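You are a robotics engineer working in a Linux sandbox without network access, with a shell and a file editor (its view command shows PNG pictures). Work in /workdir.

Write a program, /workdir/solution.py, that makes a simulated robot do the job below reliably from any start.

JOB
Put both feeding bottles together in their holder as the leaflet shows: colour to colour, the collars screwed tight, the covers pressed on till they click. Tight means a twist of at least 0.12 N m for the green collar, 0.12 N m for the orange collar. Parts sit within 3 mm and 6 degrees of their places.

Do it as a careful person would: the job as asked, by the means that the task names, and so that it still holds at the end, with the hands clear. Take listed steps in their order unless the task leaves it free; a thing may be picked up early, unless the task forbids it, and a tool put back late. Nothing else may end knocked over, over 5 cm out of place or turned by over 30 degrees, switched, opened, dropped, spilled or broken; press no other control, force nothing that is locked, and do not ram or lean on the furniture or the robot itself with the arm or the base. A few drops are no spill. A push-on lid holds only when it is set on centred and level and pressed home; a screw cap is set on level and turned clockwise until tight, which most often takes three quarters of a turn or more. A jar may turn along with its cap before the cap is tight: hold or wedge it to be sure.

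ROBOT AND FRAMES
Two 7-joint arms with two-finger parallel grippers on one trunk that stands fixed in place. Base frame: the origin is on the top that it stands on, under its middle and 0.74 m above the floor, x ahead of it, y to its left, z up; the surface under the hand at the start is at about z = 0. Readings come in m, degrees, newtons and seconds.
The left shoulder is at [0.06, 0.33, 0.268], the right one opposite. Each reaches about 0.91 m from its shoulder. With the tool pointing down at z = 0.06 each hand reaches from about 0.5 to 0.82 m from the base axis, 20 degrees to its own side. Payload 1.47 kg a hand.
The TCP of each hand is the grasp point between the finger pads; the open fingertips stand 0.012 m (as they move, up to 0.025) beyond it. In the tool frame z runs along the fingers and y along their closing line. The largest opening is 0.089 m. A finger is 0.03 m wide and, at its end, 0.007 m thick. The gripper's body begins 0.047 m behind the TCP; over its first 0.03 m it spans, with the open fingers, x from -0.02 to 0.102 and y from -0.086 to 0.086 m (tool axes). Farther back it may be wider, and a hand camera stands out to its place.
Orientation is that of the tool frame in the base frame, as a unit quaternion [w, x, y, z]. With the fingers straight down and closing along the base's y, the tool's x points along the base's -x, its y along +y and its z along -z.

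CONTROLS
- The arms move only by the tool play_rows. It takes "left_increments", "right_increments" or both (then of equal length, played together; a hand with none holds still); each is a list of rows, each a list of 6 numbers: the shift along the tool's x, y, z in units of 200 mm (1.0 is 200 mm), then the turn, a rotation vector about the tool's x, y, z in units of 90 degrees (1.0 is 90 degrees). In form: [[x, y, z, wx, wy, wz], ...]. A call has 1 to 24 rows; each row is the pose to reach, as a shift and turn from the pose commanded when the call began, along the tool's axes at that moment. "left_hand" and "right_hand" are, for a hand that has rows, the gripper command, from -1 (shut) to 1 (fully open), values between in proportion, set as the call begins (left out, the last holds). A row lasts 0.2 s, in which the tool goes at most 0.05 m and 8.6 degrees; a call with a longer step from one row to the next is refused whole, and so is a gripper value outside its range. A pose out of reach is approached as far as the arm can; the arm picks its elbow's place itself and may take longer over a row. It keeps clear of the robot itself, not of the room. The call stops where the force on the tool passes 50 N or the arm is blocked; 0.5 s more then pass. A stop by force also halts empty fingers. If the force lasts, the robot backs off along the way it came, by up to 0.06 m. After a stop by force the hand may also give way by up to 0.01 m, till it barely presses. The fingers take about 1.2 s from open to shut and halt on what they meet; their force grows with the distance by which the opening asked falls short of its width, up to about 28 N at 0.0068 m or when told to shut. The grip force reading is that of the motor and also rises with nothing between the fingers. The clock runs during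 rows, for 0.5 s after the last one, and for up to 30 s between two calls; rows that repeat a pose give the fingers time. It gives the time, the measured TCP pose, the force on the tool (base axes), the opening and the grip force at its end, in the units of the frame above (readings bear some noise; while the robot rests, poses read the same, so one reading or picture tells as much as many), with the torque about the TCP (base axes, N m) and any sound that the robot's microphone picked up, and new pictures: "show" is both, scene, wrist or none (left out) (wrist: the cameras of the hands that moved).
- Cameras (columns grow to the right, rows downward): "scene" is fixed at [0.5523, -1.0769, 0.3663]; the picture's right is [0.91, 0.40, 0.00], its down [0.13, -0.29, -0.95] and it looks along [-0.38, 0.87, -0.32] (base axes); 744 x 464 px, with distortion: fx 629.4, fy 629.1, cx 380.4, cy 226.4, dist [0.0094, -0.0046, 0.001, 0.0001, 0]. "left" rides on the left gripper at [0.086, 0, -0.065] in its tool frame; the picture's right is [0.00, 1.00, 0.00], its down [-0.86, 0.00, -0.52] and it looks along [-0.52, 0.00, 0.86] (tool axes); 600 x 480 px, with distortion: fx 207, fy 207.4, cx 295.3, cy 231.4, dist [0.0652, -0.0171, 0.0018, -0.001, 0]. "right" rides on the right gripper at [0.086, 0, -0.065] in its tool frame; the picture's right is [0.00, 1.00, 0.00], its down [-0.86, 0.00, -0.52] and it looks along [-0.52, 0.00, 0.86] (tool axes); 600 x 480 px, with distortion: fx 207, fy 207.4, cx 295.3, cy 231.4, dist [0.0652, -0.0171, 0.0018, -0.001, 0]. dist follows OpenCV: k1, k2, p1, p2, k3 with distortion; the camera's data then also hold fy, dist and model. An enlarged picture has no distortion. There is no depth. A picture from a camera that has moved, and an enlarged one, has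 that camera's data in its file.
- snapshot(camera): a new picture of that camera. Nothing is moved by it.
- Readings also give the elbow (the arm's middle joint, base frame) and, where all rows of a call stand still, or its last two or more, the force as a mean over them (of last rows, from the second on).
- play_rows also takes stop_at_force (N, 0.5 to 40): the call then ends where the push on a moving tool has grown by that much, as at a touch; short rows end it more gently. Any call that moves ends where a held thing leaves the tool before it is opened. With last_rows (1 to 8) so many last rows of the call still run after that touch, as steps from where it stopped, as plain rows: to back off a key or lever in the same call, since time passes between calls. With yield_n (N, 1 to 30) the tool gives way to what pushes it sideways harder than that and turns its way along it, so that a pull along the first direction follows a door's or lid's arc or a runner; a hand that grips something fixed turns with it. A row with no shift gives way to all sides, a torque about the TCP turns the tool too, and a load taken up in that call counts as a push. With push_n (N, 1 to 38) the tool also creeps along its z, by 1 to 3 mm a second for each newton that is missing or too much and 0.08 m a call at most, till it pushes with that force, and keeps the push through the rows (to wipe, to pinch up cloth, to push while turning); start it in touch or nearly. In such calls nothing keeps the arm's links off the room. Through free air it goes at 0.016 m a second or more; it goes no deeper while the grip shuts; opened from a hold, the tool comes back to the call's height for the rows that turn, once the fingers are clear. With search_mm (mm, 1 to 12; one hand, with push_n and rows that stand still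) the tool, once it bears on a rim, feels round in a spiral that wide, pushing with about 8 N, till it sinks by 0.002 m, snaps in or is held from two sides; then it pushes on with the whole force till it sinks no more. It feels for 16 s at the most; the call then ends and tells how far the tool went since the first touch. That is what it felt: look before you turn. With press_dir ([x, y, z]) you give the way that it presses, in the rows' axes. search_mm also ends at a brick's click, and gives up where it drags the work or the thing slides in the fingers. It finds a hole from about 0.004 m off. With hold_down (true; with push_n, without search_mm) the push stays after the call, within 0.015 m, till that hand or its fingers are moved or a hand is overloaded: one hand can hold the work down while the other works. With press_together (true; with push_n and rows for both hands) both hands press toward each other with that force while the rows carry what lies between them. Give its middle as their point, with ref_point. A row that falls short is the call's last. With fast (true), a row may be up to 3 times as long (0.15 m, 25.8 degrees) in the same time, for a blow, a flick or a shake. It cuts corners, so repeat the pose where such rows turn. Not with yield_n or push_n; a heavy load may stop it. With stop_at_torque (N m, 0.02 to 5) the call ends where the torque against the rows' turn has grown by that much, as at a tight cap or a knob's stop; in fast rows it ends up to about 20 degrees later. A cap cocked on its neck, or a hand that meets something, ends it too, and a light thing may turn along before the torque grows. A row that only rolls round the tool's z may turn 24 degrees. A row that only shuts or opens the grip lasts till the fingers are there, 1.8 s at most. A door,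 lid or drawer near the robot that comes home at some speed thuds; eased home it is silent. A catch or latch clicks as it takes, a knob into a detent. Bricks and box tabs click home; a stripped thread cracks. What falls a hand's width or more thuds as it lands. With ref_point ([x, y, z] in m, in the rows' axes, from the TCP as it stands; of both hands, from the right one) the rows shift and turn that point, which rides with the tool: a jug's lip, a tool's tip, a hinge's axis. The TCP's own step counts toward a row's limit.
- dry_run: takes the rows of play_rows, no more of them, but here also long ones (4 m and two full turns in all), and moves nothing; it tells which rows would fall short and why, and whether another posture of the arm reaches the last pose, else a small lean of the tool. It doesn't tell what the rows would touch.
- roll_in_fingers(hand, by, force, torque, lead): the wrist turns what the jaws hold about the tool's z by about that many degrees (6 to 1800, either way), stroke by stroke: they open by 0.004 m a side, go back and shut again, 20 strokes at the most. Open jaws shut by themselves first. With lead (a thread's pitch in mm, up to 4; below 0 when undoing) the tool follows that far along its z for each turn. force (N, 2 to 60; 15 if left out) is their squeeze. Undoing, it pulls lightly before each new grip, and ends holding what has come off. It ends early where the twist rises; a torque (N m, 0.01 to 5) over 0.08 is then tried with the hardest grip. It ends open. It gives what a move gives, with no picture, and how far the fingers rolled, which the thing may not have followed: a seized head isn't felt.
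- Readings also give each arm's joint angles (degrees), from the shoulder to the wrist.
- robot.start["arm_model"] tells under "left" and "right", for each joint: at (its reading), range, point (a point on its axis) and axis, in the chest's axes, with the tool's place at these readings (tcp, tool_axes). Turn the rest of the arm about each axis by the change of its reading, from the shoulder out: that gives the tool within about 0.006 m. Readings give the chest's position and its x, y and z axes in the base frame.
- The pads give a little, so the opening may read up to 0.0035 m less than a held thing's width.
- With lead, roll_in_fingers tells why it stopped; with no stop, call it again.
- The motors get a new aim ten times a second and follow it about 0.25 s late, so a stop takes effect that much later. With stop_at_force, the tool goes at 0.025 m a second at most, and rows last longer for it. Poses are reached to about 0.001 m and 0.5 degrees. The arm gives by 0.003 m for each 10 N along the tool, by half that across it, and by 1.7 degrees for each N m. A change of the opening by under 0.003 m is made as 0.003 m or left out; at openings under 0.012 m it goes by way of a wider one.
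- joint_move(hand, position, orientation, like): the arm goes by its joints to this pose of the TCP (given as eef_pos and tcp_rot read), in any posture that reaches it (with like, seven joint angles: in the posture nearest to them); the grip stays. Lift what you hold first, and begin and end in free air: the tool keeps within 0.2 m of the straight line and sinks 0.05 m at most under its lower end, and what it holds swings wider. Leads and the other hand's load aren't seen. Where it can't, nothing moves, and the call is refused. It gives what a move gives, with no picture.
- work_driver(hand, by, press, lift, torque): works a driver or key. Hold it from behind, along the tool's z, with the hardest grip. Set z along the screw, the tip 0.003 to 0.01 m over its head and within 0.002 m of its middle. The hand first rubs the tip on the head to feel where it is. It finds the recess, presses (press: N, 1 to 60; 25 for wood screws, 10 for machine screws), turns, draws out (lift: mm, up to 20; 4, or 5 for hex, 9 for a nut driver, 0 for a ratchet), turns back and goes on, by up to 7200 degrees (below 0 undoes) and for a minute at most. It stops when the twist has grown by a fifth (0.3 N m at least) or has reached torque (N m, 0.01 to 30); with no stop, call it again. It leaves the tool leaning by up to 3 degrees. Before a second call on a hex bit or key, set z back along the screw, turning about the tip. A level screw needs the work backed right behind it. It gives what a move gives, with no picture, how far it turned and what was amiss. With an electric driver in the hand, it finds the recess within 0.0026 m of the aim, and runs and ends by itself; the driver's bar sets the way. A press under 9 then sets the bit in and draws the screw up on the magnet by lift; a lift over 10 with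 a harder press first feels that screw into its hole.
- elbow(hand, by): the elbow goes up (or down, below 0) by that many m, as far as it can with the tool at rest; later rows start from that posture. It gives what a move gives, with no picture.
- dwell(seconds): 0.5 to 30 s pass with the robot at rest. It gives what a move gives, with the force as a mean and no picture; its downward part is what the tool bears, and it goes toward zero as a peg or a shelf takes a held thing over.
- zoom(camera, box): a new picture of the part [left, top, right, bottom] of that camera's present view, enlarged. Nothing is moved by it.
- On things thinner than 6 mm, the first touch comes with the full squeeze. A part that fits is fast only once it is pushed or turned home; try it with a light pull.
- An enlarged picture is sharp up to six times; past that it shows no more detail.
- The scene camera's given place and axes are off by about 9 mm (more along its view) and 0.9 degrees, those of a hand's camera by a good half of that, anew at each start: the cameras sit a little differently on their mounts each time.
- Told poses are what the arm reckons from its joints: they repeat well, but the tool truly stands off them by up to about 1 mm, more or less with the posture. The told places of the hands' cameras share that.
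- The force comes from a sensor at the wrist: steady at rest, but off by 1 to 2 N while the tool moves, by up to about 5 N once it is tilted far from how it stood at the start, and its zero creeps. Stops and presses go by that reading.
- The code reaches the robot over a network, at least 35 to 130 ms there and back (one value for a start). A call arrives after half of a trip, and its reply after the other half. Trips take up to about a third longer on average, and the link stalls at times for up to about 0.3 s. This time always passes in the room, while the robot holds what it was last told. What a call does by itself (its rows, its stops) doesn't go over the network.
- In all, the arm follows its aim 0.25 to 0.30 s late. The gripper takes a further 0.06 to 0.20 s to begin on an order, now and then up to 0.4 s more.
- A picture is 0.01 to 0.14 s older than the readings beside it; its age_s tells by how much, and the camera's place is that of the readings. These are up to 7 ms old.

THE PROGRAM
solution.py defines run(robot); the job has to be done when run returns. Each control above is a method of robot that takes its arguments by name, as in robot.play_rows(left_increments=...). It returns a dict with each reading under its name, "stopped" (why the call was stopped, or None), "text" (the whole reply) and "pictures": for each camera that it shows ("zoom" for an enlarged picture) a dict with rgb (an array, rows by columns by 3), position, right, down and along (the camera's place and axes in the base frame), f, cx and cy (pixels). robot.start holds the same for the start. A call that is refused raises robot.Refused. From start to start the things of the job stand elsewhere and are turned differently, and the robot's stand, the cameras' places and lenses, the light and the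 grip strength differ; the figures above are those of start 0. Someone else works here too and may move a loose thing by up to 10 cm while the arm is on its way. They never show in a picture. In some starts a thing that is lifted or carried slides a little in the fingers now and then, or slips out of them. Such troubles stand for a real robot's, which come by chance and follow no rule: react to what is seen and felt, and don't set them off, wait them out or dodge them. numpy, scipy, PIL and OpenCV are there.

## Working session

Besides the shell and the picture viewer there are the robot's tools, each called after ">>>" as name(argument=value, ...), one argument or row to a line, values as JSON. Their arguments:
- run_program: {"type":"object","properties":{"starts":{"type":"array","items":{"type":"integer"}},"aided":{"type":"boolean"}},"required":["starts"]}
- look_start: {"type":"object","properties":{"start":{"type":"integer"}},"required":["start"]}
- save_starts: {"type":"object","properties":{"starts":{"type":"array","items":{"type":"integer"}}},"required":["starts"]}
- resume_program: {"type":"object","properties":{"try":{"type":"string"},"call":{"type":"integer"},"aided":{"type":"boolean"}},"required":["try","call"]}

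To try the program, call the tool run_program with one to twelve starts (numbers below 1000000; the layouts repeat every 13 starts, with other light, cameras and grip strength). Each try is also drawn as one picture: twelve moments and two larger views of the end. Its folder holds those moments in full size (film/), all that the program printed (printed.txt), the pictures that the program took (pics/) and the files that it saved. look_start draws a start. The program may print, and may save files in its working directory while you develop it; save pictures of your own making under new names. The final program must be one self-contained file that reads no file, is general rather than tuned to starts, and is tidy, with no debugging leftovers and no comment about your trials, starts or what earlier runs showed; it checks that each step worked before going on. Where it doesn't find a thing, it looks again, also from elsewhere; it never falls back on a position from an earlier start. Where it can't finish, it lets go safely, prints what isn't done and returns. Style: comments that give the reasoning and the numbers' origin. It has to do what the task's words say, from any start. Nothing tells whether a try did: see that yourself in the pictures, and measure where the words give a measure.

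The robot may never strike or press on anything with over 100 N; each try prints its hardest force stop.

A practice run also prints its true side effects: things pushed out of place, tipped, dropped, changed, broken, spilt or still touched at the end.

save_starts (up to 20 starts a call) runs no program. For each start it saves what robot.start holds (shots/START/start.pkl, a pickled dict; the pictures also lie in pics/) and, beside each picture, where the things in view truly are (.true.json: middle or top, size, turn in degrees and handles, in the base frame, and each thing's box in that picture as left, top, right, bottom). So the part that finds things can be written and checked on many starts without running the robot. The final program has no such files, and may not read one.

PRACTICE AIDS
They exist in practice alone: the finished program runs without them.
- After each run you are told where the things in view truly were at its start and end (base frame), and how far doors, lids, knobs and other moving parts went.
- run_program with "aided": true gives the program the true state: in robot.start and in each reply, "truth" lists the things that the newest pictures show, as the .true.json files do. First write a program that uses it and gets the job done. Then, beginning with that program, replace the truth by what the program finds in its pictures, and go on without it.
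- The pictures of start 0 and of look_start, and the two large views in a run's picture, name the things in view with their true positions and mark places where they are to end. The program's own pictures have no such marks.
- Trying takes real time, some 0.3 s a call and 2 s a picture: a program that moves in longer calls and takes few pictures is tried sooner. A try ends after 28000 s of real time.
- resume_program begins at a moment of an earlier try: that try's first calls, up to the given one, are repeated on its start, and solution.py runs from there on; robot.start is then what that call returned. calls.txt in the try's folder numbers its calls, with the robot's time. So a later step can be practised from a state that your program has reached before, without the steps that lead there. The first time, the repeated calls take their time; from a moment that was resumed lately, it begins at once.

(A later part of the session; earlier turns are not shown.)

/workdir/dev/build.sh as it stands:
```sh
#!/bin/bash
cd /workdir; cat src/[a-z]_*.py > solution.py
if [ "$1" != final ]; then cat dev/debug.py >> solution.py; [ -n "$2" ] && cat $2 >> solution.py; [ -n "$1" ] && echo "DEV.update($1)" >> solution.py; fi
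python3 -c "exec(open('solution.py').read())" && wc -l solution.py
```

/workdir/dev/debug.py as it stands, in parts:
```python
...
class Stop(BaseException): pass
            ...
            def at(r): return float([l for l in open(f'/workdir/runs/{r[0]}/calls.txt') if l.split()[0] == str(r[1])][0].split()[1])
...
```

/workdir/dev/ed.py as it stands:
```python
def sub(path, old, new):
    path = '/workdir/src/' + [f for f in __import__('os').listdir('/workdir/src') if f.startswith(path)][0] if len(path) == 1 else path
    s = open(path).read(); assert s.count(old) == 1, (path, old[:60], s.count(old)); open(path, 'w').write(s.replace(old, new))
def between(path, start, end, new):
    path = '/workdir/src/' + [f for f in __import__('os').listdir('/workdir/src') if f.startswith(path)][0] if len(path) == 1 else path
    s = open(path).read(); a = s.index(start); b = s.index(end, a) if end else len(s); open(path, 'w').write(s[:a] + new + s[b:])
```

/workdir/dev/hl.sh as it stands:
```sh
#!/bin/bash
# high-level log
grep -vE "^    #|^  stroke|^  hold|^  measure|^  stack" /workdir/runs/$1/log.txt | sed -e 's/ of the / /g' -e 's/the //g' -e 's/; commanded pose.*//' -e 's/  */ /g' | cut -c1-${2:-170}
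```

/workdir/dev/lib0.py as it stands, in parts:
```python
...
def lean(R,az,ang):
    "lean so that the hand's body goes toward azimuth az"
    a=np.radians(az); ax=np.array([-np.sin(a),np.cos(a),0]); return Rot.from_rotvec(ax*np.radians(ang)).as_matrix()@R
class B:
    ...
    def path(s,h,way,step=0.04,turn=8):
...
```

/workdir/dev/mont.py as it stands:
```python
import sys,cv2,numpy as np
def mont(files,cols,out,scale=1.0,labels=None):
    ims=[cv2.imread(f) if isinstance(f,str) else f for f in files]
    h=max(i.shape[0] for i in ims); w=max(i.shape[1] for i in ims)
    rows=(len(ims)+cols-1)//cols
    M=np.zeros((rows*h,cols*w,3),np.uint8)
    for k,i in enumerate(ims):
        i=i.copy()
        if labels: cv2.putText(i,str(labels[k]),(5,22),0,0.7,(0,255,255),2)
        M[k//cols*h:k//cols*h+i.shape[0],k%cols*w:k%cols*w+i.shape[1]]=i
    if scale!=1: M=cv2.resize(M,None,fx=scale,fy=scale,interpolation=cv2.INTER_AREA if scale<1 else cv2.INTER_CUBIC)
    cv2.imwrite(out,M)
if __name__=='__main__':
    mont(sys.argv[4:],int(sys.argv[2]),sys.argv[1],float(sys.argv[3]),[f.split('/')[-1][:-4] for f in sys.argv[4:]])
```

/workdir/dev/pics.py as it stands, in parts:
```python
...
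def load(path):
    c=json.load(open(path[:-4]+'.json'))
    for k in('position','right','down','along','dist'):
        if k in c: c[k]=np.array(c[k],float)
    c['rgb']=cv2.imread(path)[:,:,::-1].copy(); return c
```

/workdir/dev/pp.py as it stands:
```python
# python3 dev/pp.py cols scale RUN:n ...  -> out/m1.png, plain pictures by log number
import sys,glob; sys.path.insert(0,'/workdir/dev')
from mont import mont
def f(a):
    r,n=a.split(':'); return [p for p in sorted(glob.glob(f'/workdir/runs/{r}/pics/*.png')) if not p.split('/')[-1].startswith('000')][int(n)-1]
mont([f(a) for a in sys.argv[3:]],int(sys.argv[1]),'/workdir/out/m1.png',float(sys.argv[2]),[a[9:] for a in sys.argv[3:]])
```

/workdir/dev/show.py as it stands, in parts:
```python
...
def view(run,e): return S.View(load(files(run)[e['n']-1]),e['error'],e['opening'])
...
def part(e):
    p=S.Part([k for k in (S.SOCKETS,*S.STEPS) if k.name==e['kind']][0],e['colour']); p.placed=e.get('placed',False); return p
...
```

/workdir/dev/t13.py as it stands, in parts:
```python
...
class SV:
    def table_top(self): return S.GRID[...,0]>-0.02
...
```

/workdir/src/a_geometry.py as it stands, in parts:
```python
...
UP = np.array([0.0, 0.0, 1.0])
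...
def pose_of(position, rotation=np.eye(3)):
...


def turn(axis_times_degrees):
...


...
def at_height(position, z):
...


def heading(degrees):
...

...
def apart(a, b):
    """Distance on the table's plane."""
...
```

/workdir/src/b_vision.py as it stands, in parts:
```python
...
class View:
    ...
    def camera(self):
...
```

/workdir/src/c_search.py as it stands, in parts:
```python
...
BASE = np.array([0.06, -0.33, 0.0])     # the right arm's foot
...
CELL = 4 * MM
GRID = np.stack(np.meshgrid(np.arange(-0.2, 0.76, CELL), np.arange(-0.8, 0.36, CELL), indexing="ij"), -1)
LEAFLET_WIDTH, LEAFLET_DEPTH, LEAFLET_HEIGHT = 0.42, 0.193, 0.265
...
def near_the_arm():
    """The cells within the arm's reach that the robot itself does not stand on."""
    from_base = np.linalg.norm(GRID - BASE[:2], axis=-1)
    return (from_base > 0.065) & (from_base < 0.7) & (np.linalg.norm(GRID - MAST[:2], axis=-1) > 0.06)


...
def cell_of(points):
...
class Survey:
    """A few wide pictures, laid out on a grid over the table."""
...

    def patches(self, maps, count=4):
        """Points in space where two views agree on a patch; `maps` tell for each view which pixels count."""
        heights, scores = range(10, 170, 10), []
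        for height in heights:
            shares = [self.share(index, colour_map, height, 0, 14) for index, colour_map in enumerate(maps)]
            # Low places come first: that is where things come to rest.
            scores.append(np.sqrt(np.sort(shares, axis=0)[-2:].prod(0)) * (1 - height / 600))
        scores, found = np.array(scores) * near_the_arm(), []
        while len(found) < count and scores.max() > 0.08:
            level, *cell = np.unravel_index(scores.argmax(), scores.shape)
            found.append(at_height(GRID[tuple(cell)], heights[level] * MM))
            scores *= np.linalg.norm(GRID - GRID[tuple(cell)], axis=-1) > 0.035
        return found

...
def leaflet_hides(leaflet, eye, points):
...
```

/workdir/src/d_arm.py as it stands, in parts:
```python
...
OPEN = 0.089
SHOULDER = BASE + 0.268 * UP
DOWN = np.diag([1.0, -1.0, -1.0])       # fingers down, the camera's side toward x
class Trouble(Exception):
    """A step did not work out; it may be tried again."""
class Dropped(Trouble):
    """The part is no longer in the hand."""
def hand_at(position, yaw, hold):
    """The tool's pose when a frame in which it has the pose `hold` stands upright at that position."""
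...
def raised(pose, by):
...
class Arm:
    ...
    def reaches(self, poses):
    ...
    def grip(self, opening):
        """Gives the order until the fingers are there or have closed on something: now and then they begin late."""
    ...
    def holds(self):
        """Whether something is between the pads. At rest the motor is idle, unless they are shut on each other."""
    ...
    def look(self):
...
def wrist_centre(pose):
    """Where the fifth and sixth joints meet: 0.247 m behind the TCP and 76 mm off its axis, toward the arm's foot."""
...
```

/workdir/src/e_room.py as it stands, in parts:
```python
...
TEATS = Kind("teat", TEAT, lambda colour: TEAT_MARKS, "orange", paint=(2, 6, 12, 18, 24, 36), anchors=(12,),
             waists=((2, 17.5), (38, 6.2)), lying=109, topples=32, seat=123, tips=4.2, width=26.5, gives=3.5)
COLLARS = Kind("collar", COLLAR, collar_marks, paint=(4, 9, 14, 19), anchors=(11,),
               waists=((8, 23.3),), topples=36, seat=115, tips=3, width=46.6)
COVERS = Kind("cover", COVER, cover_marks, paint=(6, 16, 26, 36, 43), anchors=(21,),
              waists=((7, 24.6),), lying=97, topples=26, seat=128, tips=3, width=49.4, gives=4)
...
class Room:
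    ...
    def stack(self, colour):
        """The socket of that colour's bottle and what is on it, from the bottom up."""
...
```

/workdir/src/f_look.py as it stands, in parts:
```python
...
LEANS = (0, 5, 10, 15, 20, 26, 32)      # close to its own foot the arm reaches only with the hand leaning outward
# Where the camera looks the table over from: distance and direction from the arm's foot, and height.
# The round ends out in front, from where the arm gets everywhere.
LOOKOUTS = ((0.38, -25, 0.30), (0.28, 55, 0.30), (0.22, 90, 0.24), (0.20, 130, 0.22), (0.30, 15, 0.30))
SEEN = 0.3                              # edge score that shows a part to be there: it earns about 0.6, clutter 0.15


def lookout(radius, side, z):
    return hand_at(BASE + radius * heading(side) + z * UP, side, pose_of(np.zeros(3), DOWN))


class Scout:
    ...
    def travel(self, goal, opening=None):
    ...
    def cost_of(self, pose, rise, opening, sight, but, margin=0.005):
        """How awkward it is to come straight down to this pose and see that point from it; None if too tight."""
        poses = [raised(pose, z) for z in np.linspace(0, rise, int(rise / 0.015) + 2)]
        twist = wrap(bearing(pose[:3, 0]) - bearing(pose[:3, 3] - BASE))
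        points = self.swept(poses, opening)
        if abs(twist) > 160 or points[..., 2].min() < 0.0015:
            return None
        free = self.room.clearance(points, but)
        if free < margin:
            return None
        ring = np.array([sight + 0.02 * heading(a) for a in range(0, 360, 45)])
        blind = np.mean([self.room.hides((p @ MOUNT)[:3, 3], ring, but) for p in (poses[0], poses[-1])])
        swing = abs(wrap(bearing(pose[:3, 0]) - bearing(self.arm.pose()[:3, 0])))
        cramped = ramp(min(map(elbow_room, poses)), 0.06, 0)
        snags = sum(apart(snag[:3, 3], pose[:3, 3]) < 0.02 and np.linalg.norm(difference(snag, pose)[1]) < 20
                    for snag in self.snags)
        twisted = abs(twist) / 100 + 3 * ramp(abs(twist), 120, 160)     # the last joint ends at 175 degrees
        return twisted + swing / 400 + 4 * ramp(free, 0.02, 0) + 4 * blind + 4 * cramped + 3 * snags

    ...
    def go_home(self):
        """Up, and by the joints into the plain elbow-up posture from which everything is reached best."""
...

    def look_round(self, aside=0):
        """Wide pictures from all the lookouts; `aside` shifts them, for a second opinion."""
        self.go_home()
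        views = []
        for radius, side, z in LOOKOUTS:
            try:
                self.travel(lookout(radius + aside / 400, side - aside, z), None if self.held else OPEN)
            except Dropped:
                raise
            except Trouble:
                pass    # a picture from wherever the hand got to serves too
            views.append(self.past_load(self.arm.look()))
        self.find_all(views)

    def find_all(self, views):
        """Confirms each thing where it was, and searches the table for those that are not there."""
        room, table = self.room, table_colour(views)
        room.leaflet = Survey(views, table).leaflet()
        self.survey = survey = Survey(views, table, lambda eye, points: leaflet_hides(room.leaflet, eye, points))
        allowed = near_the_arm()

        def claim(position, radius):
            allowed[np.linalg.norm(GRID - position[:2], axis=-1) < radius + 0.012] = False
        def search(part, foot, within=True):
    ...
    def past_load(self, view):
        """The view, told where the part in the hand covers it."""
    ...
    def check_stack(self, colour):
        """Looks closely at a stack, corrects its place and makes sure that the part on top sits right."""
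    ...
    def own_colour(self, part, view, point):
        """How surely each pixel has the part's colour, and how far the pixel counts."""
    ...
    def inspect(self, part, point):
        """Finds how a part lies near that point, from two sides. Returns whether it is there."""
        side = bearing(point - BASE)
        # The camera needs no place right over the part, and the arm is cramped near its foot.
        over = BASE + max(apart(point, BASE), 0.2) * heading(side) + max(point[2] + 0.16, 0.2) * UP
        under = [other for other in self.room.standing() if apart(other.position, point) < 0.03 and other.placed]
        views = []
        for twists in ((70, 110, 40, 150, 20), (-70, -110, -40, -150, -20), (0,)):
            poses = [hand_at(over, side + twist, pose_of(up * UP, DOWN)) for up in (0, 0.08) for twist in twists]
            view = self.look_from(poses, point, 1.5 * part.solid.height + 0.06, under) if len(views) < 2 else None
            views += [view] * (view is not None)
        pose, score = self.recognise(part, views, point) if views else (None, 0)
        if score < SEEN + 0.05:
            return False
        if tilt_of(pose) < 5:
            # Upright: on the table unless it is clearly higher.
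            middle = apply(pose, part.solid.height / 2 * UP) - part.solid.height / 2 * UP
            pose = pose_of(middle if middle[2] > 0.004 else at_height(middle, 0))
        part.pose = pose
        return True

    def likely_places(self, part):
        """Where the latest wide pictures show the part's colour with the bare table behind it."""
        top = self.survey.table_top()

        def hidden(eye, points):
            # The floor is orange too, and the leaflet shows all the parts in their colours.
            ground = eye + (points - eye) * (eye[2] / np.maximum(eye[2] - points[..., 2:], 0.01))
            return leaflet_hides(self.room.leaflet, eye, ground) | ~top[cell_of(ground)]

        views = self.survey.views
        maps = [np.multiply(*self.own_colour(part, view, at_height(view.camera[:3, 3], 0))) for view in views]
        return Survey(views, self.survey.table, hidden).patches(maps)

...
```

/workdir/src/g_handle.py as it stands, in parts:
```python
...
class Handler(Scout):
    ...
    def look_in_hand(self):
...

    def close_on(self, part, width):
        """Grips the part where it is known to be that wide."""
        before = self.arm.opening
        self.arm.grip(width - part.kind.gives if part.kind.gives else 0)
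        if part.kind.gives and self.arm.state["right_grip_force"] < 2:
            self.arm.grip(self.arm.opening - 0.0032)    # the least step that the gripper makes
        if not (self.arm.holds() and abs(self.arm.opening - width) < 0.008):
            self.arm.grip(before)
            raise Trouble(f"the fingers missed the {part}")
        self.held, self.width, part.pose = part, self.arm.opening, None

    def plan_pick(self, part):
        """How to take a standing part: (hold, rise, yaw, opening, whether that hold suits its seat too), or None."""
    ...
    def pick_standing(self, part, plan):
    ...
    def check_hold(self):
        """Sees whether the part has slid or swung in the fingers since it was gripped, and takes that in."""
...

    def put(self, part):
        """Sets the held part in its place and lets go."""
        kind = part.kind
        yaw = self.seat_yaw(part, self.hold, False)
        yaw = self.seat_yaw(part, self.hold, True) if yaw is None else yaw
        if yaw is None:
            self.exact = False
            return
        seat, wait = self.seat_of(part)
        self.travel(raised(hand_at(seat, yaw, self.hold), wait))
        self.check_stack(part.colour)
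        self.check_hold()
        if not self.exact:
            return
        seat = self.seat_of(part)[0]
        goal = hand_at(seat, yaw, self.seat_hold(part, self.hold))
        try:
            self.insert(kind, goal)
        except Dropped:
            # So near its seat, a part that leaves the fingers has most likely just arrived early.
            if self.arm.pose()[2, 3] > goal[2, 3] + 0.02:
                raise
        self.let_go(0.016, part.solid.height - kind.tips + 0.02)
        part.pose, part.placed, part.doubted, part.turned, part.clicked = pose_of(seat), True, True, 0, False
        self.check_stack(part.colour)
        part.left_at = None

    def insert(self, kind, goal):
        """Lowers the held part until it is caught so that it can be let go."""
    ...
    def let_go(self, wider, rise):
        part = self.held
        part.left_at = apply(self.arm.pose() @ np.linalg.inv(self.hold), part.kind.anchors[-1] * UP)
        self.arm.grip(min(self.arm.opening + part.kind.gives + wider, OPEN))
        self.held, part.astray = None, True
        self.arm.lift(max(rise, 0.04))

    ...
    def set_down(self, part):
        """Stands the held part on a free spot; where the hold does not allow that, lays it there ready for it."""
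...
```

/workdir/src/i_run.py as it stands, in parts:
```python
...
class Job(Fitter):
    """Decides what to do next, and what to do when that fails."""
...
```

View /workdir/out/m1.png

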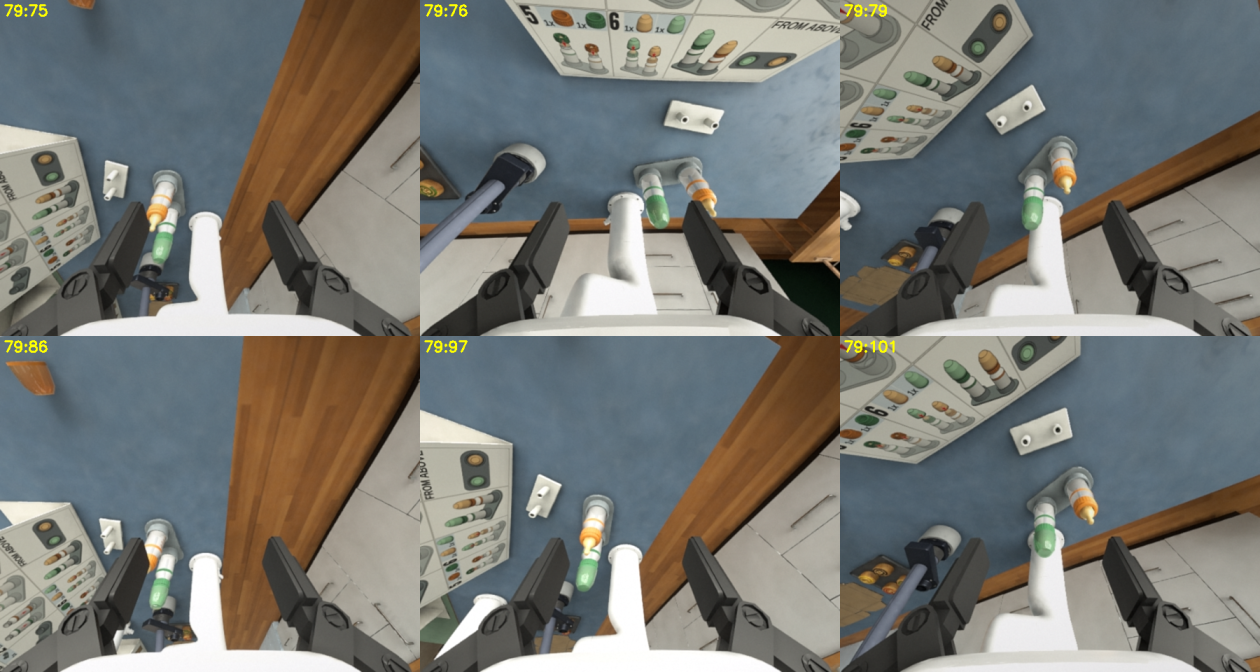

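```bash
cd /workdir; cat > /tmp/e1.py <<'E'
import sys; sys.path.insert(0,'dev')
from ed import *
sub('c','np.arange(-0.2, 0.76, CELL), np.arange(-0.8, 0.36, CELL)','np.arange(-0.2, 0.88, CELL), np.arange(-0.92, 0.36, CELL)')
sub('c','(from_base < 0.7)','(from_base < 0.8)')
sub('c','''    def patches(self, maps, count=4):
        """Points in space where two views agree on a patch; `maps` tell for each view which pixels count."""''','''    def patches(self, maps, allowed, count=4):
        """Points over the allowed cells where two views agree on a patch; `maps` tell which pixels count."""''')
sub('c','np.array(scores) * near_the_arm(), []','np.array(scores) * allowed, []')
sub('f','''# Where the camera looks the table over from: distance and direction from the arm's foot, and height.
# The round ends out in front, from where the arm gets everywhere.
LOOKOUTS = ((0.38, -25, 0.30), (0.28, 55, 0.30), (0.22, 90, 0.24), (0.20, 130, 0.22), (0.30, 15, 0.30))
''','''# Where the camera looks the table over from: distance and direction from the arm's foot, height and lean.
# A round ends out in front, from where the arm gets everywhere.
LOOKOUTS = ((0.38, -25, 0.3, 0), (0.28, 55, 0.3, 0), (0.22, 90, 0.24, 0), (0.2, 130, 0.22, 0), (0.3, 15, 0.3, 0))
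# The camera faces back toward the fingers; with them 30 degrees ahead it also sees the table's outer parts.
FAR_LOOKOUTS = ((0.42, 85, 0.34, -30), (0.48, 60, 0.36, -30), (0.52, 30, 0.36, -30), (0.42, -75, 0.32, -30),
                (0.52, -45, 0.32, -30), (0.56, -22, 0.32, -30), (0.54, 0, 0.34, -30))
''')
sub('f','''def lookout(radius, side, z):
    return hand_at(BASE + radius * heading(side) + z * UP, side, pose_of(np.zeros(3), DOWN))
''','''def lookout(radius, side, z, lean=0):
    return hand_at(BASE + radius * heading(side) + z * UP, side, pose_of(np.zeros(3), turn([0, lean, 0]) @ DOWN))
''')
between('f','''    def look_round(self, aside=0):''','''    def find_all(self, views):''','''    def views_from(self, lookouts):
        views = []
        for pose in lookouts:
            try:
                self.travel(pose, None if self.held else OPEN)
            except Dropped:
                raise
            except Trouble:
                pass    # a picture from wherever the hand got to serves too
            views.append(self.past_load(self.arm.look()))
        return views

    def look_round(self, aside=0):
        """Wide pictures from all the lookouts; `aside` shifts them, for a second opinion."""
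        self.go_home()
        self.find_all(self.views_from(lookout(r + aside / 400, side - aside, z) for r, side, z, _ in LOOKOUTS))

''')
between('f','''    def likely_places(self, part):''',None,'''    def likely_places(self, part, allowed):
        """Where the latest wide pictures show the part's colour with the bare table behind it."""
        top = self.survey.table_top()

        def hidden(eye, points):
            # The floor is orange too, and the leaflet shows all the parts in their colours.
            ground = eye + (points - eye) * (eye[2] / np.maximum(eye[2] - points[..., 2:], 0.01))
            return leaflet_hides(self.room.leaflet, eye, ground) | ~top[cell_of(ground)]

        views = self.survey.views
        maps = [np.multiply(*self.own_colour(part, view, at_height(view.camera[:3, 3], 0))) for view in views]
        return Survey(views, self.survey.table, hidden).patches(maps, allowed)

    def search_for(self, part):
        """Finds a part that may lie anywhere and any way round: first near by, then as far as the arm reaches."""
        # On its own stack it is hard to make out from afar, so that place is always looked at.
        seat = at_height(self.room.stack(part.colour)[0].position, part.kind.seat + part.kind.anchors[-1])
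        places = [place for place in self.likely_places(part, near_the_arm()) if np.linalg.norm(place - seat) > 0.03]
        if any(self.inspect(part, place) for place in places[:1] + [seat] + places[1:]):
            return
        self.go_home()
        views = self.survey.views[:len(LOOKOUTS)] + self.views_from(lookout(*values) for values in FAR_LOOKOUTS)
        self.survey = Survey(views, self.survey.table, self.survey.hidden)
        farther = near_the_arm() & (np.linalg.norm(GRID - seat[:2], axis=-1) > 0.16)
        if not any(self.inspect(part, place) for place in self.likely_places(part, farther)):
            raise Trouble(f"the {part} is nowhere to be seen")
''')
sub('f','''LOOKOUTS = ((0.38, -25, 0.3, 0), (0.28, 55, 0.3, 0), (0.22, 90, 0.24, 0), (0.2, 130, 0.22, 0), (0.3, 15, 0.3, 0))''','''LOOKOUTS = ((0.38, -25, 0.30), (0.28, 55, 0.30), (0.22, 90, 0.24), (0.20, 130, 0.22), (0.30, 15, 0.30))''')
sub('f','''the arm's foot, height and lean.''','''the arm's foot, and height.''')
sub('f','''((0.42, 85, 0.34, -30), (0.48, 60, 0.36, -30), (0.52, 30, 0.36, -30), (0.42, -75, 0.32, -30),
                (0.52, -45, 0.32, -30), (0.56, -22, 0.32, -30), (0.54, 0, 0.34, -30))''','''((0.42, 85, 0.34), (0.48, 60, 0.36), (0.52, 30, 0.36), (0.42, -75, 0.32), (0.52, -45, 0.32),
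                (0.56, -22, 0.32), (0.54, 0, 0.34))''')
sub('f','for r, side, z, _ in LOOKOUTS','for r, side, z in LOOKOUTS')
sub('f','lookout(*values) for values in FAR_LOOKOUTS','lookout(*place, -30) for place in FAR_LOOKOUTS')
sub('f','''        # The camera needs no place right over the part, and the arm is cramped near its foot.
        over = BASE + max(apart(point, BASE), 0.2) * heading(side)''','''        # The camera needs no place right over the part, so the arm need be neither cramped nor stretched.
        over = BASE + np.clip(apart(point, BASE), 0.2, 0.64) * heading(side)''')
sub('f','''        if abs(twist) > 160 or points[..., 2].min() < 0.0015:
            return None''','''        if abs(twist) > 160 or points[..., 2].min() < 0.0015 or is_stretched(poses[-1]):
            return None''')
open('src/d_arm.py','a').write('''

def is_stretched(pose):
    """Upper arm and forearm are 0.649 m long together."""
    return np.linalg.norm(wrist_centre(pose) - SHOULDER) > 0.64
''')
E
python3 /tmp/e1.py; grep -n "^311 " runs/035_start79/calls.txt; dev/build.sh "troubles=3, clock=750, resume=('035_start79',311), survey=1"; awk 'length>120 {print FILENAME":"FNR": "length}' src/*.py
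```

```text
311:311 458.9 s snapshot
2103 solution.py
```

>>> resume_program(
  try="035_start79",
  call=311,
  aided=true,
)

```text
start 79: the program ran to its end; ended at 678 s after 151 calls; force stops 0; side effects: none; picture: runs/036_start79/film.png
truly, at the start (base frame, m): bottle holder middle [0.248, -0.311, 0.017], turned -31.0 degrees; green feeding bottle middle [0.279, -0.12, 0.056], turned -61.0 degrees; vent tube middle [0.372, -0.203, 0.059], turned -57.0 degrees; teat middle [0.111, -0.173, 0.021], turned -55.0 degrees; orange feeding bottle middle [0.437, -0.434, 0.056], turned -44.0 degrees; vent tube middle [0.411, -0.261, 0.059], turned -57.0 degrees; teat middle [0.247, -0.487, 0.021], turned -78.0 degrees; green collar middle [0.017, -0.119, 0.011], turned 68.0 degrees; green teat cover middle [0.173, -0.112, 0.023], turned 51.0 degrees; orange collar middle [0.355, -0.527, 0.011], turned 43.0 degrees; orange teat cover middle [0.533, -0.492, 0.023], turned 82.0 degrees; feeding bottle leaflet middle [0.458, -0.049, 0.133], turned -47.0 degrees; drying stand middle [0.391, -0.232, 0.022], turned -57.0 degrees
truly, at the end (base frame, m): bottle holder middle [0.248, -0.32, 0.017], turned -35.0 degrees; green feeding bottle middle [0.204, -0.289, 0.064], turned -90.0 degrees; vent tube middle [0.203, -0.289, 0.083], turned -37.0 degrees; orange feeding bottle middle [0.294, -0.351, 0.064], turned -49.0 degrees; vent tube middle [0.293, -0.351, 0.083], turned -98.0 degrees; green collar middle [0.204, -0.289, 0.121], turned 174.0 degrees; green teat cover middle [0.204, -0.289, 0.149], turned 5.0 degrees; orange collar middle [0.294, -0.351, 0.121], turned -126.0 degrees; orange teat cover middle [0.294, -0.351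, 0.149], turned -52.0 degrees; drying stand middle [0.391, -0.232, 0.022], turned -57.0 degrees; feeding bottle leaflet middle [0.458, -0.049, 0.133], turned -47.0 degrees; tea set leaflet middle [0.257, 0.54, 0.133], turned 135.0 degrees
calls 462 pics 42 cpu 36s 440MB twists [] troubles: ['part slipped out fingers', 'part slipped out fingers']
```

```bash
cd /workdir; dev/hl.sh 036_start79 200 | grep -v "^ found" | head -30; python3 dev/pp.py 4 0.55 $(for i in 12 13 14 15 16 17 18 19; do echo 036_start79:$i; done)
```

```text
look_round #311
search_for orange cover #323
 inspect: nothing at [ 296. -356. 60.] [6, 7] [([0.203, -0.289, 0.149], 0), ([0.663, -0.519, 0.022], 99)]
 inspect: nothing at [ 294.2 -351.2 149. ] [8, 9] [([0.203, -0.289, 0.149], 0), ([0.663, -0.519, 0.022], 99)]
 inspect: nothing at [ 312. -324. 90.] [10, 11] [([0.203, -0.289, 0.149], 0), ([0.663, -0.519, 0.022], 99)]
 inspect: no views [ 264. -340. 20.]
 inspect: no views [ 296. -392. 20.]
 inspect orange cover pics[19, 20] at [ 660. -524. 10.] -> mid [ 664.6 -519.8 22.7] tilt 98 to 135 s=0.70 3s true [ 663. -519. 22.] tilt 99
pick_fallen orange cover #364
set_down orange cover #369
 TROUBLE part slipped out fingers
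set_down orange cover #373
 inspect orange cover pics[21, 22] at [ 530. -501.2 29.4] -> mid [ 532.3 -503.2 23.2] tilt 0 to 147 s=0.69 4s true [ 531. -503. 23.] tilt 0
pick_standing orange cover #387
put orange cover #394
 TROUBLE part slipped out fingers
look_round #397
search_for orange cover #410
 inspect orange cover pics[31, 32] at [ 556. -420. 10.] -> mid [ 562.3 -415.8 22.7] tilt 101 to -110 s=0.67 3s true [ 561. -416. 22.] tilt 99
pick_fallen orange cover #417
set_down orange cover #422
 inspect orange cover pics[33, 34] at [ 471.7 -417.2 30.9] -> mid [ 478.6 -417.9 23.3] tilt 0 to 173 s=0.68 4s true [ 477. -417. 23.] tilt 0
pick_standing orange cover #437
put orange cover #444
press orange cover #454
```

View /workdir/out/m1.png

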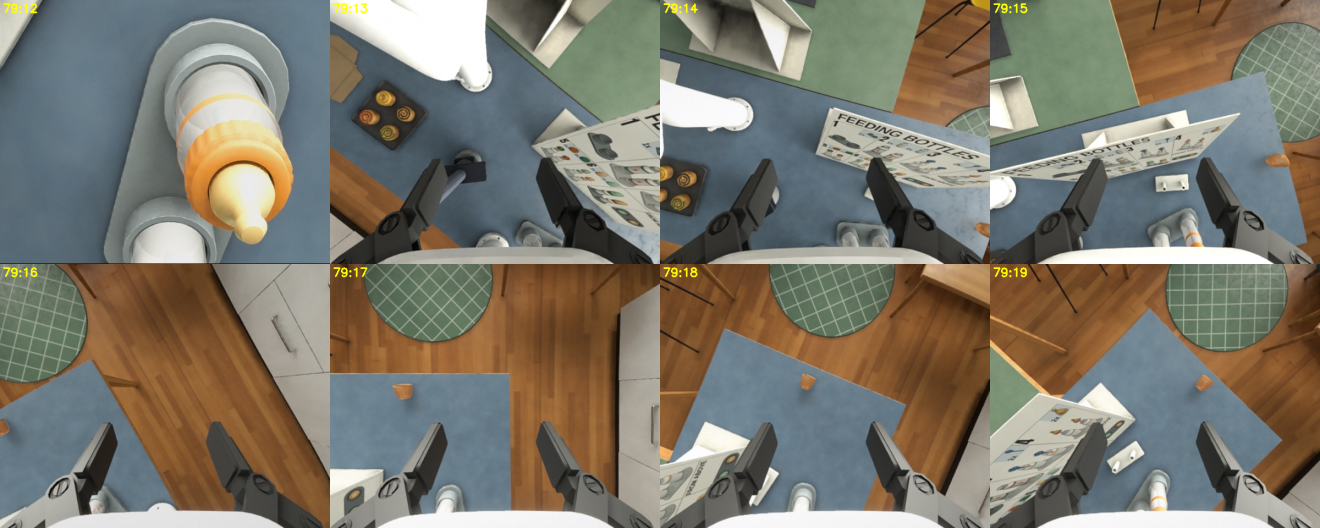

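```bash
cd /workdir; python3 - <<'E'
import glob,re
from collections import Counter
drops=Counter(); carries=Counter(); ex=[]
for f in sorted(glob.glob('runs/0[23][0-9]_*/log.txt')):
    if int(f.split('/')[1][:3])<24: continue
    L=open(f).read().split('\n'); cur=None; g=None
    for i,l in enumerate(L):
        m=re.match(r'(put|set_down|pick_standing|pick_fallen|screw|press|look_round|search_for) ?(.*) #',l)
        if m:
            k=[w for w in ('vent','teat','collar','cover','bottle') if w in m.group(2)]
            cur=(m.group(1),k[0] if k else '')
            if cur[0] in('put','set_down'): carries[cur[1]]+=1
        m=re.search(r' g=([\d.]+)',l)
        if m: g=m.group(1)
        if ' DROP at' in l and not any('TESTDROP' in x for x in L[i:i+3]):
            nxt=' '.join(L[i+1:i+5]); m2=re.search(r' g=([\d.]+)',nxt)
            if cur[0] in ('put','set_down'):
                drops[cur[1]]+=1; ex.append((f.split('/')[1],cur,g,m2 and m2.group(1),l.strip()[:90]))
print(drops,carries)
for e in ex: print(*e)
E
```

```text
Counter({'teat': 13, 'cover': 9, 'bottle': 3, 'collar': 2}) Counter({'vent': 214, 'teat': 139, 'bottle': 138, 'collar': 125, 'cover': 100})
025_start46 ('put', 'teat') 3.1 0.0 #146 t=137.0 DROP at p=[ 187.3 -205.4  199.4] w=22.4 heard=None
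026_start43 ('put', 'cover') 19.2 2.6 #483 t=640.3 DROP at p=[112.1 -14.1  45.2] w=46.4 heard=None
026_start49 ('set_down', 'teat') 9.4 0.1 #208 t=249.6 DROP at p=[ 205.9 -501.3   50.8] w=32.4 heard=None
026_start51 ('put', 'collar') 27.2 21.0 #375 t=479.3 DROP at p=[ 169.2 -162.2  193. ] w=19.2 heard=thud
027_start57 ('put', 'teat') 1.7 0.1 #134 t=155.5 DROP at p=[  83.8 -210.3  151.5] w=22.7 heard=None
027_start60 ('set_down', 'teat') 1.3 0.1 #186 t=203.5 DROP at p=[204.3 -70.3  81.3] w=31.1 heard=None
028_start54 ('put', 'cover') 2.0 0.0 #335 t=446.0 DROP at p=[223.5 -11.5 150.1] w=46.4 heard=None
028_start55 ('put', 'bottle') 27.5 20.6 #124 t=84.8 DROP at p=[ 311.  -335.3  200.8] w=0.4 heard=thud
029_start65 ('put', 'cover') 3.4 0.0 #321 t=432.4 DROP at p=[  87.5 -196.   115.2] w=45.1 heard=None
029_start68 ('put', 'teat') 2.9 0.1 #234 t=261.9 DROP at p=[ 185.1 -187.3  192.7] w=22.4 heard=thud
029_start68 ('put', 'teat') 18.3 2.9 #281 t=331.5 DROP at p=[274.8 -70.9  47.8] w=23.6 heard=None
029_start68 ('put', 'teat') 2.7 0.0 #314 t=373.1 DROP at p=[ 291.4 -398.8  183.2] w=22.4 heard=thud
029_start70 ('set_down', 'bottle') 27.5 16.2 #141 t=210.9 DROP at p=[ 271.7 -497.3  135. ] w=0.0 heard=None
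029_start70 ('set_down', 'teat') 1.5 0.0 #370 t=545.0 DROP at p=[ 402.2 -580.3  150.2] w=31.6 heard=None
029_start71 ('set_down', 'teat') 7.0 0.1 #636 t=729.9 DROP at p=[ 279.1 -339.9  124.4] w=31.2 heard=None
030_start72 ('put', 'collar') 27.4 20.1 #238 t=275.5 DROP at p=[ 114.6 -138.9  175.7] w=13.7 heard=thud
030_start72 ('put', 'cover') 18.5 2.6 #433 t=583.7 DROP at p=[ 488.2 -552.5   45.5] w=46.2 heard=None
030_start75 ('put', 'teat') 2.0 0.0 #176 t=200.6 DROP at p=[ 223.2 -253.4  162.8] w=24.1 heard=None
030_start75 ('set_down', 'teat') 3.2 1.5 #246 t=305.1 DROP at p=[ 257.  -129.9  175.6] w=31.1 heard=None
030_start77 ('put', 'teat') 17.1 0.1 #167 t=209.2 DROP at p=[ 359.2 -246.7   48.3] w=21.7 heard=None
030_start77 ('put', 'teat') 19.8 3.1 #226 t=289.5 DROP at p=[ 359.5 -244.2   47.9] w=23.9 heard=None
035_start79 ('put', 'cover') 3.6 0.0 #297 t=442.0 DROP at p=[ 440.7 -437.   177.2] w=45.1 heard=None
035_start80 ('put', 'cover') 9.9 0.1 #335 t=449.1 DROP at p=[209.1   8.   69.8] w=45.2 heard=None
035_start83 ('put', 'bottle') 26.8 15.8 #62 t=75.5 DROP at p=[ 444.6 -279.5  200.4] w=32.1 heard=None
035_start86 ('put', 'cover') 8.4 0.1 #300 t=394.4 DROP at p=[ 420.  -553.7  107. ] w=45.2 heard=None
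036_start79 ('set_down', 'cover') 3.0 3.0 #371 t=547.7 DROP at p=[ 666.  -522.7   51.7] w=46.1 heard=None
036_start79 ('put', 'cover') 3.3 0.0 #396 t=585.4 DROP at p=[ 531.1 -503.6  150.8] w=44.9 heard=None
```

```bash
cd /workdir; cp -r src /workdir/out/src_035; cat > /tmp/e1.py <<'E'
import sys; sys.path.insert(0,'dev')
from ed import *
sub('g','''    def close_on(self, part, width):
        """Grips the part where it is known to be that wide."""
        before = self.arm.opening
        self.arm.grip(width - part.kind.gives if part.kind.gives else 0)
        if part.kind.gives and self.arm.state["right_grip_force"] < 2:
            self.arm.grip(self.arm.opening - 0.0032)    # the least step that the gripper makes
''','''    def squeeze(self, kind, width):
        """Grips a rigid part hard, and a soft one only so hard that it keeps its shape."""
        self.arm.grip(width - kind.gives if kind.gives else 0)
        if kind.gives and self.arm.state["right_grip_force"] < 2:
            self.arm.grip(self.arm.opening - 0.0032)    # the least step that the gripper makes

    def close_on(self, part, width):
        """Grips the part where it is known to be that wide."""
        before = self.arm.opening
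        self.squeeze(part.kind, width)
''')
sub('g','''        self.travel(raised(hand_at(seat, yaw, self.hold), wait))
        self.check_stack(part.colour)
        self.check_hold()
''','''        self.carry(raised(hand_at(seat, yaw, self.hold), wait))
        self.check_stack(part.colour)
        self.check_hold()
''')
sub('g','''    def put(self, part):''','''    def carry(self, goal):
        """A soft part is held hard on the way too; it springs back into shape when the grip is eased."""
        kind = self.held.kind
        if kind.gives:
            self.arm.grip(0)
        self.travel(goal)
        if kind.gives:
            self.squeeze(kind, kind.width)
        if not self.arm.holds():
            raise Dropped(f"the {self.held} is no longer in the fingers")

    def put(self, part):''')
sub('g','self.arm.grip(min(self.arm.opening + part.kind.gives + wider, OPEN))','self.arm.grip(min(self.width + part.kind.gives + wider, OPEN))')
sub('f','''(0.52, 30, 0.36), (0.42, -75, 0.32), (0.52, -45, 0.32),
                (0.56, -22, 0.32), (0.54, 0, 0.34))''','''(0.52, 30, 0.36),
                (0.48, -50, 0.32), (0.52, -25, 0.32), (0.52, 0, 0.34))''')
E
python3 /tmp/e1.py; grep -n "^pick_standing" runs/035_start80/log.txt runs/035_start86/log.txt | cut -c1-100; python3 -c "
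import pickle; print(sorted(pickle.load(open('runs/035_start86/states.pkl','rb'))))"
```

```text
runs/035_start80/log.txt:48:pick_standing green bottle #76
runs/035_start80/log.txt:66:pick_standing orange bottle #96
runs/035_start80/log.txt:83:pick_standing vent tube of the green bottle #115
runs/035_start80/log.txt:100:pick_standing vent tube of the orange bottle #134
runs/035_start80/log.txt:117:pick_standing teat of the green bottle #153
runs/035_start80/log.txt:133:pick_standing teat of the orange bottle #171
runs/035_start80/log.txt:150:pick_standing green collar #190
runs/035_start80/log.txt:187:pick_standing green collar #234
runs/035_start80/log.txt:236:pick_standing orange collar #280
runs/035_start80/log.txt:285:pick_standing green cover #326
runs/035_start80/log.txt:309:pick_standing green cover #357
runs/035_start80/log.txt:335:pick_standing orange cover #385
runs/035_start86/log.txt:46:pick_standing green bottle #60
runs/035_start86/log.txt:63:pick_standing orange bottle #79
runs/035_start86/log.txt:80:pick_standing vent tube of the green bottle #98
runs/035_start86/log.txt:97:pick_standing vent tube of the orange bottle #117
runs/035_start86/log.txt:113:pick_standing teat of the green bottle #135
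runs/035_start86/log.txt:130:pick_standing teat of the orange bottle #154
runs/035_start86/log.txt:146:pick_standing green collar #172
runs/035_start86/log.txt:196:pick_standing orange collar #219
runs/035_start86/log.txt:243:pick_standing green cover #263
runs/035_start86/log.txt:269:pick_standing orange cover #291
runs/035_start86/log.txt:293:pick_standing orange cover #322
[31, 67, 77, 86, 96, 105, 114, 124, 133, 142, 151, 161, 170, 179, 189, 216, 226, 235, 261, 270, 279, 288, 298, 314, 329, 338]
```

```bash
cd /workdir; cat > dev/x3.py <<'E'
def exp(self, part):
    if part.kind is not COLLARS: return
    cover = self.room.parts[COVERS, 'orange']
    self.pick_standing(cover, self.plan_pick(cover))
    self.check_hold()
    self.arm.grip(0); self.look_in_hand()
    self.carry(raised(self.arm.pose(), 0.15))
    self.check_hold()
    self.set_down(cover)
    raise Stop('done')
_carry = Job.carry
def carry(self, goal):
    if self.held.kind is TEATS and self.held.colour == 'green': self.arm.grip(0); self.look_in_hand()
    _carry(self, goal)
Job.carry = carry
E
dev/build.sh "troubles=2, clock=300, resume=('035_start86',133), survey=1, hook=exp" dev/x3.py
```

```text
2133 solution.py
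```

>>> resume_program(
  try="035_start86",
  call=133,
  aided=true,
)

```text
start 86: the program ran to its end; ended at 287 s after 97 calls; force stops 0; side effects: wj teat orange is still touched; picture: runs/037_start86/film.png
truly, at the start (base frame, m): bottle holder middle [0.271, -0.319, 0.017], turned -42.0 degrees; green feeding bottle middle [0.24, -0.064, 0.056], turned -25.0 degrees; vent tube middle [0.285, -0.153, 0.059], turned -47.0 degrees; teat middle [0.138, -0.167, 0.021], turned -81.0 degrees; orange feeding bottle middle [0.461, -0.387, 0.056], turned -60.0 degrees; vent tube middle [0.332, -0.204, 0.059], turned -47.0 degrees; teat middle [0.216, -0.473, 0.021], turned -28.0 degrees; green collar middle [0.028, -0.152, 0.011], turned 60.0 degrees; green teat cover middle [0.191, 0.021, 0.023], turned 72.0 degrees; orange collar middle [0.258, -0.534, 0.011], turned 50.0 degrees; orange teat cover middle [0.42, -0.555, 0.023], turned 38.0 degrees; feeding bottle leaflet middle [0.555, -0.156, 0.133], turned -39.0 degrees; drying stand middle [0.309, -0.178, 0.022], turned -47.0 degrees
truly, at the end (base frame, m): bottle holder middle [0.269, -0.316, 0.017], turned -47.0 degrees; green feeding bottle middle [0.232, -0.276, 0.064], turned -24.0 degrees; vent tube middle [0.232, -0.276, 0.083], turned -23.0 degrees; teat middle [0.232, -0.276, 0.144], turned -126.0 degrees; orange feeding bottle middle [0.307, -0.356, 0.064], turned -54.0 degrees; vent tube middle [0.306, -0.356, 0.083], turned -77.0 degrees; teat middle [0.475, -0.419, 0.011], turned 82.0 degrees; green collar middle [0.028, -0.152, 0.011], turned 60.0 degrees; green teat cover middle [0.191, 0.021, 0.023], turned 72.0 degrees; orange collar middle [0.258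, -0.534, 0.011], turned 50.0 degrees; orange teat cover middle [0.42, -0.555, 0.023], turned 38.0 degrees; feeding bottle leaflet middle [0.555, -0.156, 0.133], turned -39.0 degrees; drying stand middle [0.308, -0.178, 0.022], turned -47.0 degrees; tea set leaflet middle [0.257, 0.54, 0.133], turned 135.0 degrees
EXC Stop('troubles')
calls 230 pics 28 cpu 27s 309MB twists [] troubles: ['teat green bottle is no longer in fingers', 'teat orange bottle is no longer in fingers', 'part slipped out fingers', '(most recent call last):\n  File "solution.py", lin']
```

```bash
cd /workdir; grep -v "dry:" runs/037_start86/log.txt | sed -n '/pick_standing/,$p' | sed -E 's/tw=[^ ]* ln=[^ ]* //; s/ T=[^ ]*//; s/ e=[0-9]*//' | tr -s ' ' | cut -c1-150 | head -64
```

```text
pick_standing teat of the green bottle #147
 #148 t=161.5 [7, 0.24] p=[ 138.9 -165. 149.4] F=[0.2, 0.4, -0.7] w=54.7 g=0.0 
 measure teat of the green bottle pic6 moved=[ 0.3 -0.3] score=0.76 err=[0.9 1.1 0. ] tilt=0
 #150 t=163.0 [4] p=[ 139.2 -164.3 78.9] F=[0.2, 0.5, -0.7] w=54.7 g=0.1 
 #151 t=165.7 [10, 6] p=[ 139.7 -164.3 31.5] F=[0.1, 0.4, -0.4] w=54.7 g=0.1 
 measure teat of the green bottle pic7 moved=[-0. 0.4] score=0.64 err=[0.9 1.6 0. ] tilt=0
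 #153 t=167.8 [1, -0.48] p=[ 139.6 -164.3 31.3] F=[0.2, 0.4, -0.7] w=23.5 g=3.9 
put teat of the green bottle #154
 #156 t=169.7 [1, -1.0] p=[ 139.6 -164.3 31.2] F=[0.1, 0.4, -0.7] w=18.7 g=25.0 
 #158 t=170.6 [1, -1.0] p=[ 139.6 -164.3 31.2] F=[0.1, 0.4, -0.6] w=18.7 g=25.2 
 #159 t=174.2 [15] p=[ 233.6 -275. 208.7] F=[-0.8, 0.5, -0.9] w=18.7 g=24.8 
 #160 t=175.2 [1, -0.48] p=[ 233.6 -275. 208.9] F=[-0.5, 0.7, -0.6] w=22.8 g=0.0 
 #161 t=176.6 [1, -0.56] p=[ 233.6 -275. 208.9] F=[-0.4, 0.7, -0.5] w=20.1 g=0.0 
 TROUBLE the teat of the green bottle is no longer in the fingers
 #162 t=178.7 [] p=[ 233.6 -275. 208.9] F=[-0.6, 0.7, -0.5] w=20.1 g=0.0 
look_round #162
 #163 t=180.1 [4] p=[ 233.9 -274.7 339.6] F=[-0.2, 0.5, -0.7] w=20.1 g=0.0 
 #164 t=182.3 [] p=[ 386.2 -481.5 359.5] F=[-0.3, 0.0, 0.1] w=20.1 g=0.1 
 #165 t=184.8 [3, 1.0] p=[ 392. -563.1 300.6] F=[-0.6, 0.1, 0.1] w=88.7 g=0.1 
 #167 t=188.1 [13, 1.0] p=[ 276.6 -114.4 302.5] F=[-0.8, -0.3, 0.2] w=88.7 g=0.1 
 #169 t=189.6 [4, 1.0] p=[103. -88.9 239.5] F=[-0.3, -0.1, 0.3] w=88.7 g=0.0 
 #171 t=191.1 [4, 1.0] p=[ -53.9 -134.3 220.7] F=[-0.6, 0.1, 0.0] w=88.7 g=0.0 
 #173 t=195.0 [15, 1.0] p=[ 385.7 -300.7 297.8] F=[-0.6, 0.2, 0.3] w=88.7 g=0.0 
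 found ['socg [231, -276]', 'soco [306, -356]', 'teao [216, -472]', 'colg [28, -150]', 'colo [259, -535]', 'covg [192, 22]', 'covo [421, -554]'] missi
search_for teat of the green bottle #174
 #176 t=199.9 [7, 1.0] p=[ 312. -367.2 229.5] F=[-0.4, -0.1, 0.3] w=88.7 g=0.0 
 #179 t=202.8 [11, 1.0] p=[ 311.9 -367.8 230.2] F=[-0.4, 0.3, 0.3] w=88.7 g=0.1 
 inspect: nothing at [ 312. -368. 70.] [15, 16] [([0.232, -0.276, 0.144], 0), ([0.216, -0.473, 0.021], 0)]
 #182 t=208.0 [13, 1.0] p=[ 249.9 -270.2 294.7] F=[-0.2, -0.1, 0.2] w=88.7 g=0.1 
 #185 t=210.9 [11, 1.0] p=[ 250.8 -269.3 294.8] F=[-0.5, -0.1, 0.2] w=88.7 g=0.0 
 inspect teat of the green bottle pics[17, 18] at [ 231.4 -275.6 135. ] -> mid [ 231.4 -275.5 144. ] tilt 0 to 124 s=0.70 3s true [ 232. -276. 144.] t
 #187 t=215.5 [] p=[ 251.1 -269.4 294.9] F=[-0.1, 0.1, 0.2] w=88.7 g=0.2 ['right hand out of reach, approached as far as the arm can: row 1'] 
pick_standing teat of the orange bottle #189
 #190 t=218.3 [10, 0.24] p=[ 215.2 -473.3 150.8] F=[-0.6, 0.1, 0.3] w=54.7 g=0.1 
 measure teat of the orange bottle pic19 moved=[-0.9 -0.5] score=0.77 err=[-0.8 0. 0. ] tilt=0
 #192 t=219.8 [4] p=[ 215.7 -473.3 77.6] F=[-0.5, 0.4, 0.3] w=54.7 g=0.1 
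 #193 t=222.4 [10, 6] p=[ 216.3 -473.5 30.2] F=[-0.7, 0.4, 0.3] w=54.7 g=0.0 
 measure teat of the orange bottle pic20 moved=[0. 0.4] score=0.71 err=[-0.7 0.4 0. ] tilt=0
 #195 t=224.0 [1, -0.48] p=[ 216.1 -473.5 30.1] F=[-0.8, 0.7, 1.0] w=24.1 g=2.2 
put teat of the orange bottle #196
 #198 t=225.9 [1, -1.0] p=[ 215.6 -474. 30.4] F=[-1.4, 1.4, 4.1] w=18.4 g=24.6 
 #199 t=229.2 [13] p=[ 306.5 -355. 207.7] F=[-0.3, 0.3, -0.3] w=18.4 g=24.2 
 #200 t=230.7 [1, -0.48] p=[ 306.5 -354.7 207.6] F=[-0.4, 0.2, 0.0] w=22.8 g=0.0 ['heard: thud'] thud
 #201 t=232.1 [1, -0.56] p=[ 306.5 -354.7 207.5] F=[-0.4, 0.3, 0.1] w=19.7 g=0.1 
 TROUBLE the teat of the orange bottle is no longer in the fingers
 #202 t=234.1 [] p=[ 306.5 -354.7 207.5] F=[-0.3, 0.3, 0.0] w=19.7 g=0.0 
look_round #202
 #203 t=235.5 [4] p=[ 305.9 -355.2 340.7] F=[-0.6, 0.4, 0.0] w=19.7 g=0.1 
 #204 t=237.2 [] p=[ 386.4 -483. 359.8] F=[-0.3, -0.1, 0.1] w=19.7 g=0.0 
 #205 t=238.4 [3, 1.0] p=[ 391.4 -562.4 300.1] F=[-0.4, 0.1, 0.2] w=86.4 g=0.1 
 #207 t=241.7 [13, 1.0] p=[ 275.1 -113.6 301.2] F=[-0.2, 0.0, 0.1] w=88.7 g=0.0 
 #209 t=243.2 [4, 1.0] p=[102.4 -89.2 240.4] F=[-0.1, 0.0, 0.2] w=88.7 g=0.0 
 #211 t=244.7 [4, 1.0] p=[ -52.1 -135. 220.8] F=[0.0, -0.1, 0.0] w=88.7 g=0.1 
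 #213 t=248.4 [15, 1.0] p=[ 384.5 -300.1 299.2] F=[-0.4, 0.2, 0.0] w=88.7 g=0.1 
 found ['socg [231, -276]', 'soco [306, -356]', 'colg [28, -150]', 'colo [259, -535]', 'covg [192, 22]', 'covo [421, -554]'] missing ['teat of the ora
search_for teat of the orange bottle #214
 #216 t=252.9 [6, 1.0] p=[ 292.1 -291.9 199.9] F=[-0.4, 0.3, 0.3] w=88.7 g=0.0 
 #219 t=255.8 [11, 1.0] p=[ 291.8 -292. 200.3] F=[-0.4, 0.1, 0.3] w=88.7 g=0.0 
 inspect teat of the orange bottle pics[27, 28] at [ 292. -292. 10.] -> mid [ 300.8 -299.9 18.6] tilt 109 to -60 s=0.58 7s true [ 301. -300. 18.] tilt
pick_fallen teat of the orange bottle #221
 #222 t=269.6 [4, 0.12] p=[ 295.1 -281.2 140.7] F=[0.6, 0.5, -1.0] w=50.0 g=0.0 
 #223 t=270.9 [3] p=[ 295.9 -280.2 81.3] F=[0.6, 0.7, -0.9] w=50.0 g=0.0 
 #224 t=273.2 [9, 6] p=[ 295.3 -281.2 41. ] F=[0.0, 0.6, -1.0] w=50.0 g=0.1 
 #225 t=274.5 [1, -0.29] p=[ 295.3 -281.1 41.1] F=[-0.1, 0.7, -0.6] w=31.6 g=3.0 
```

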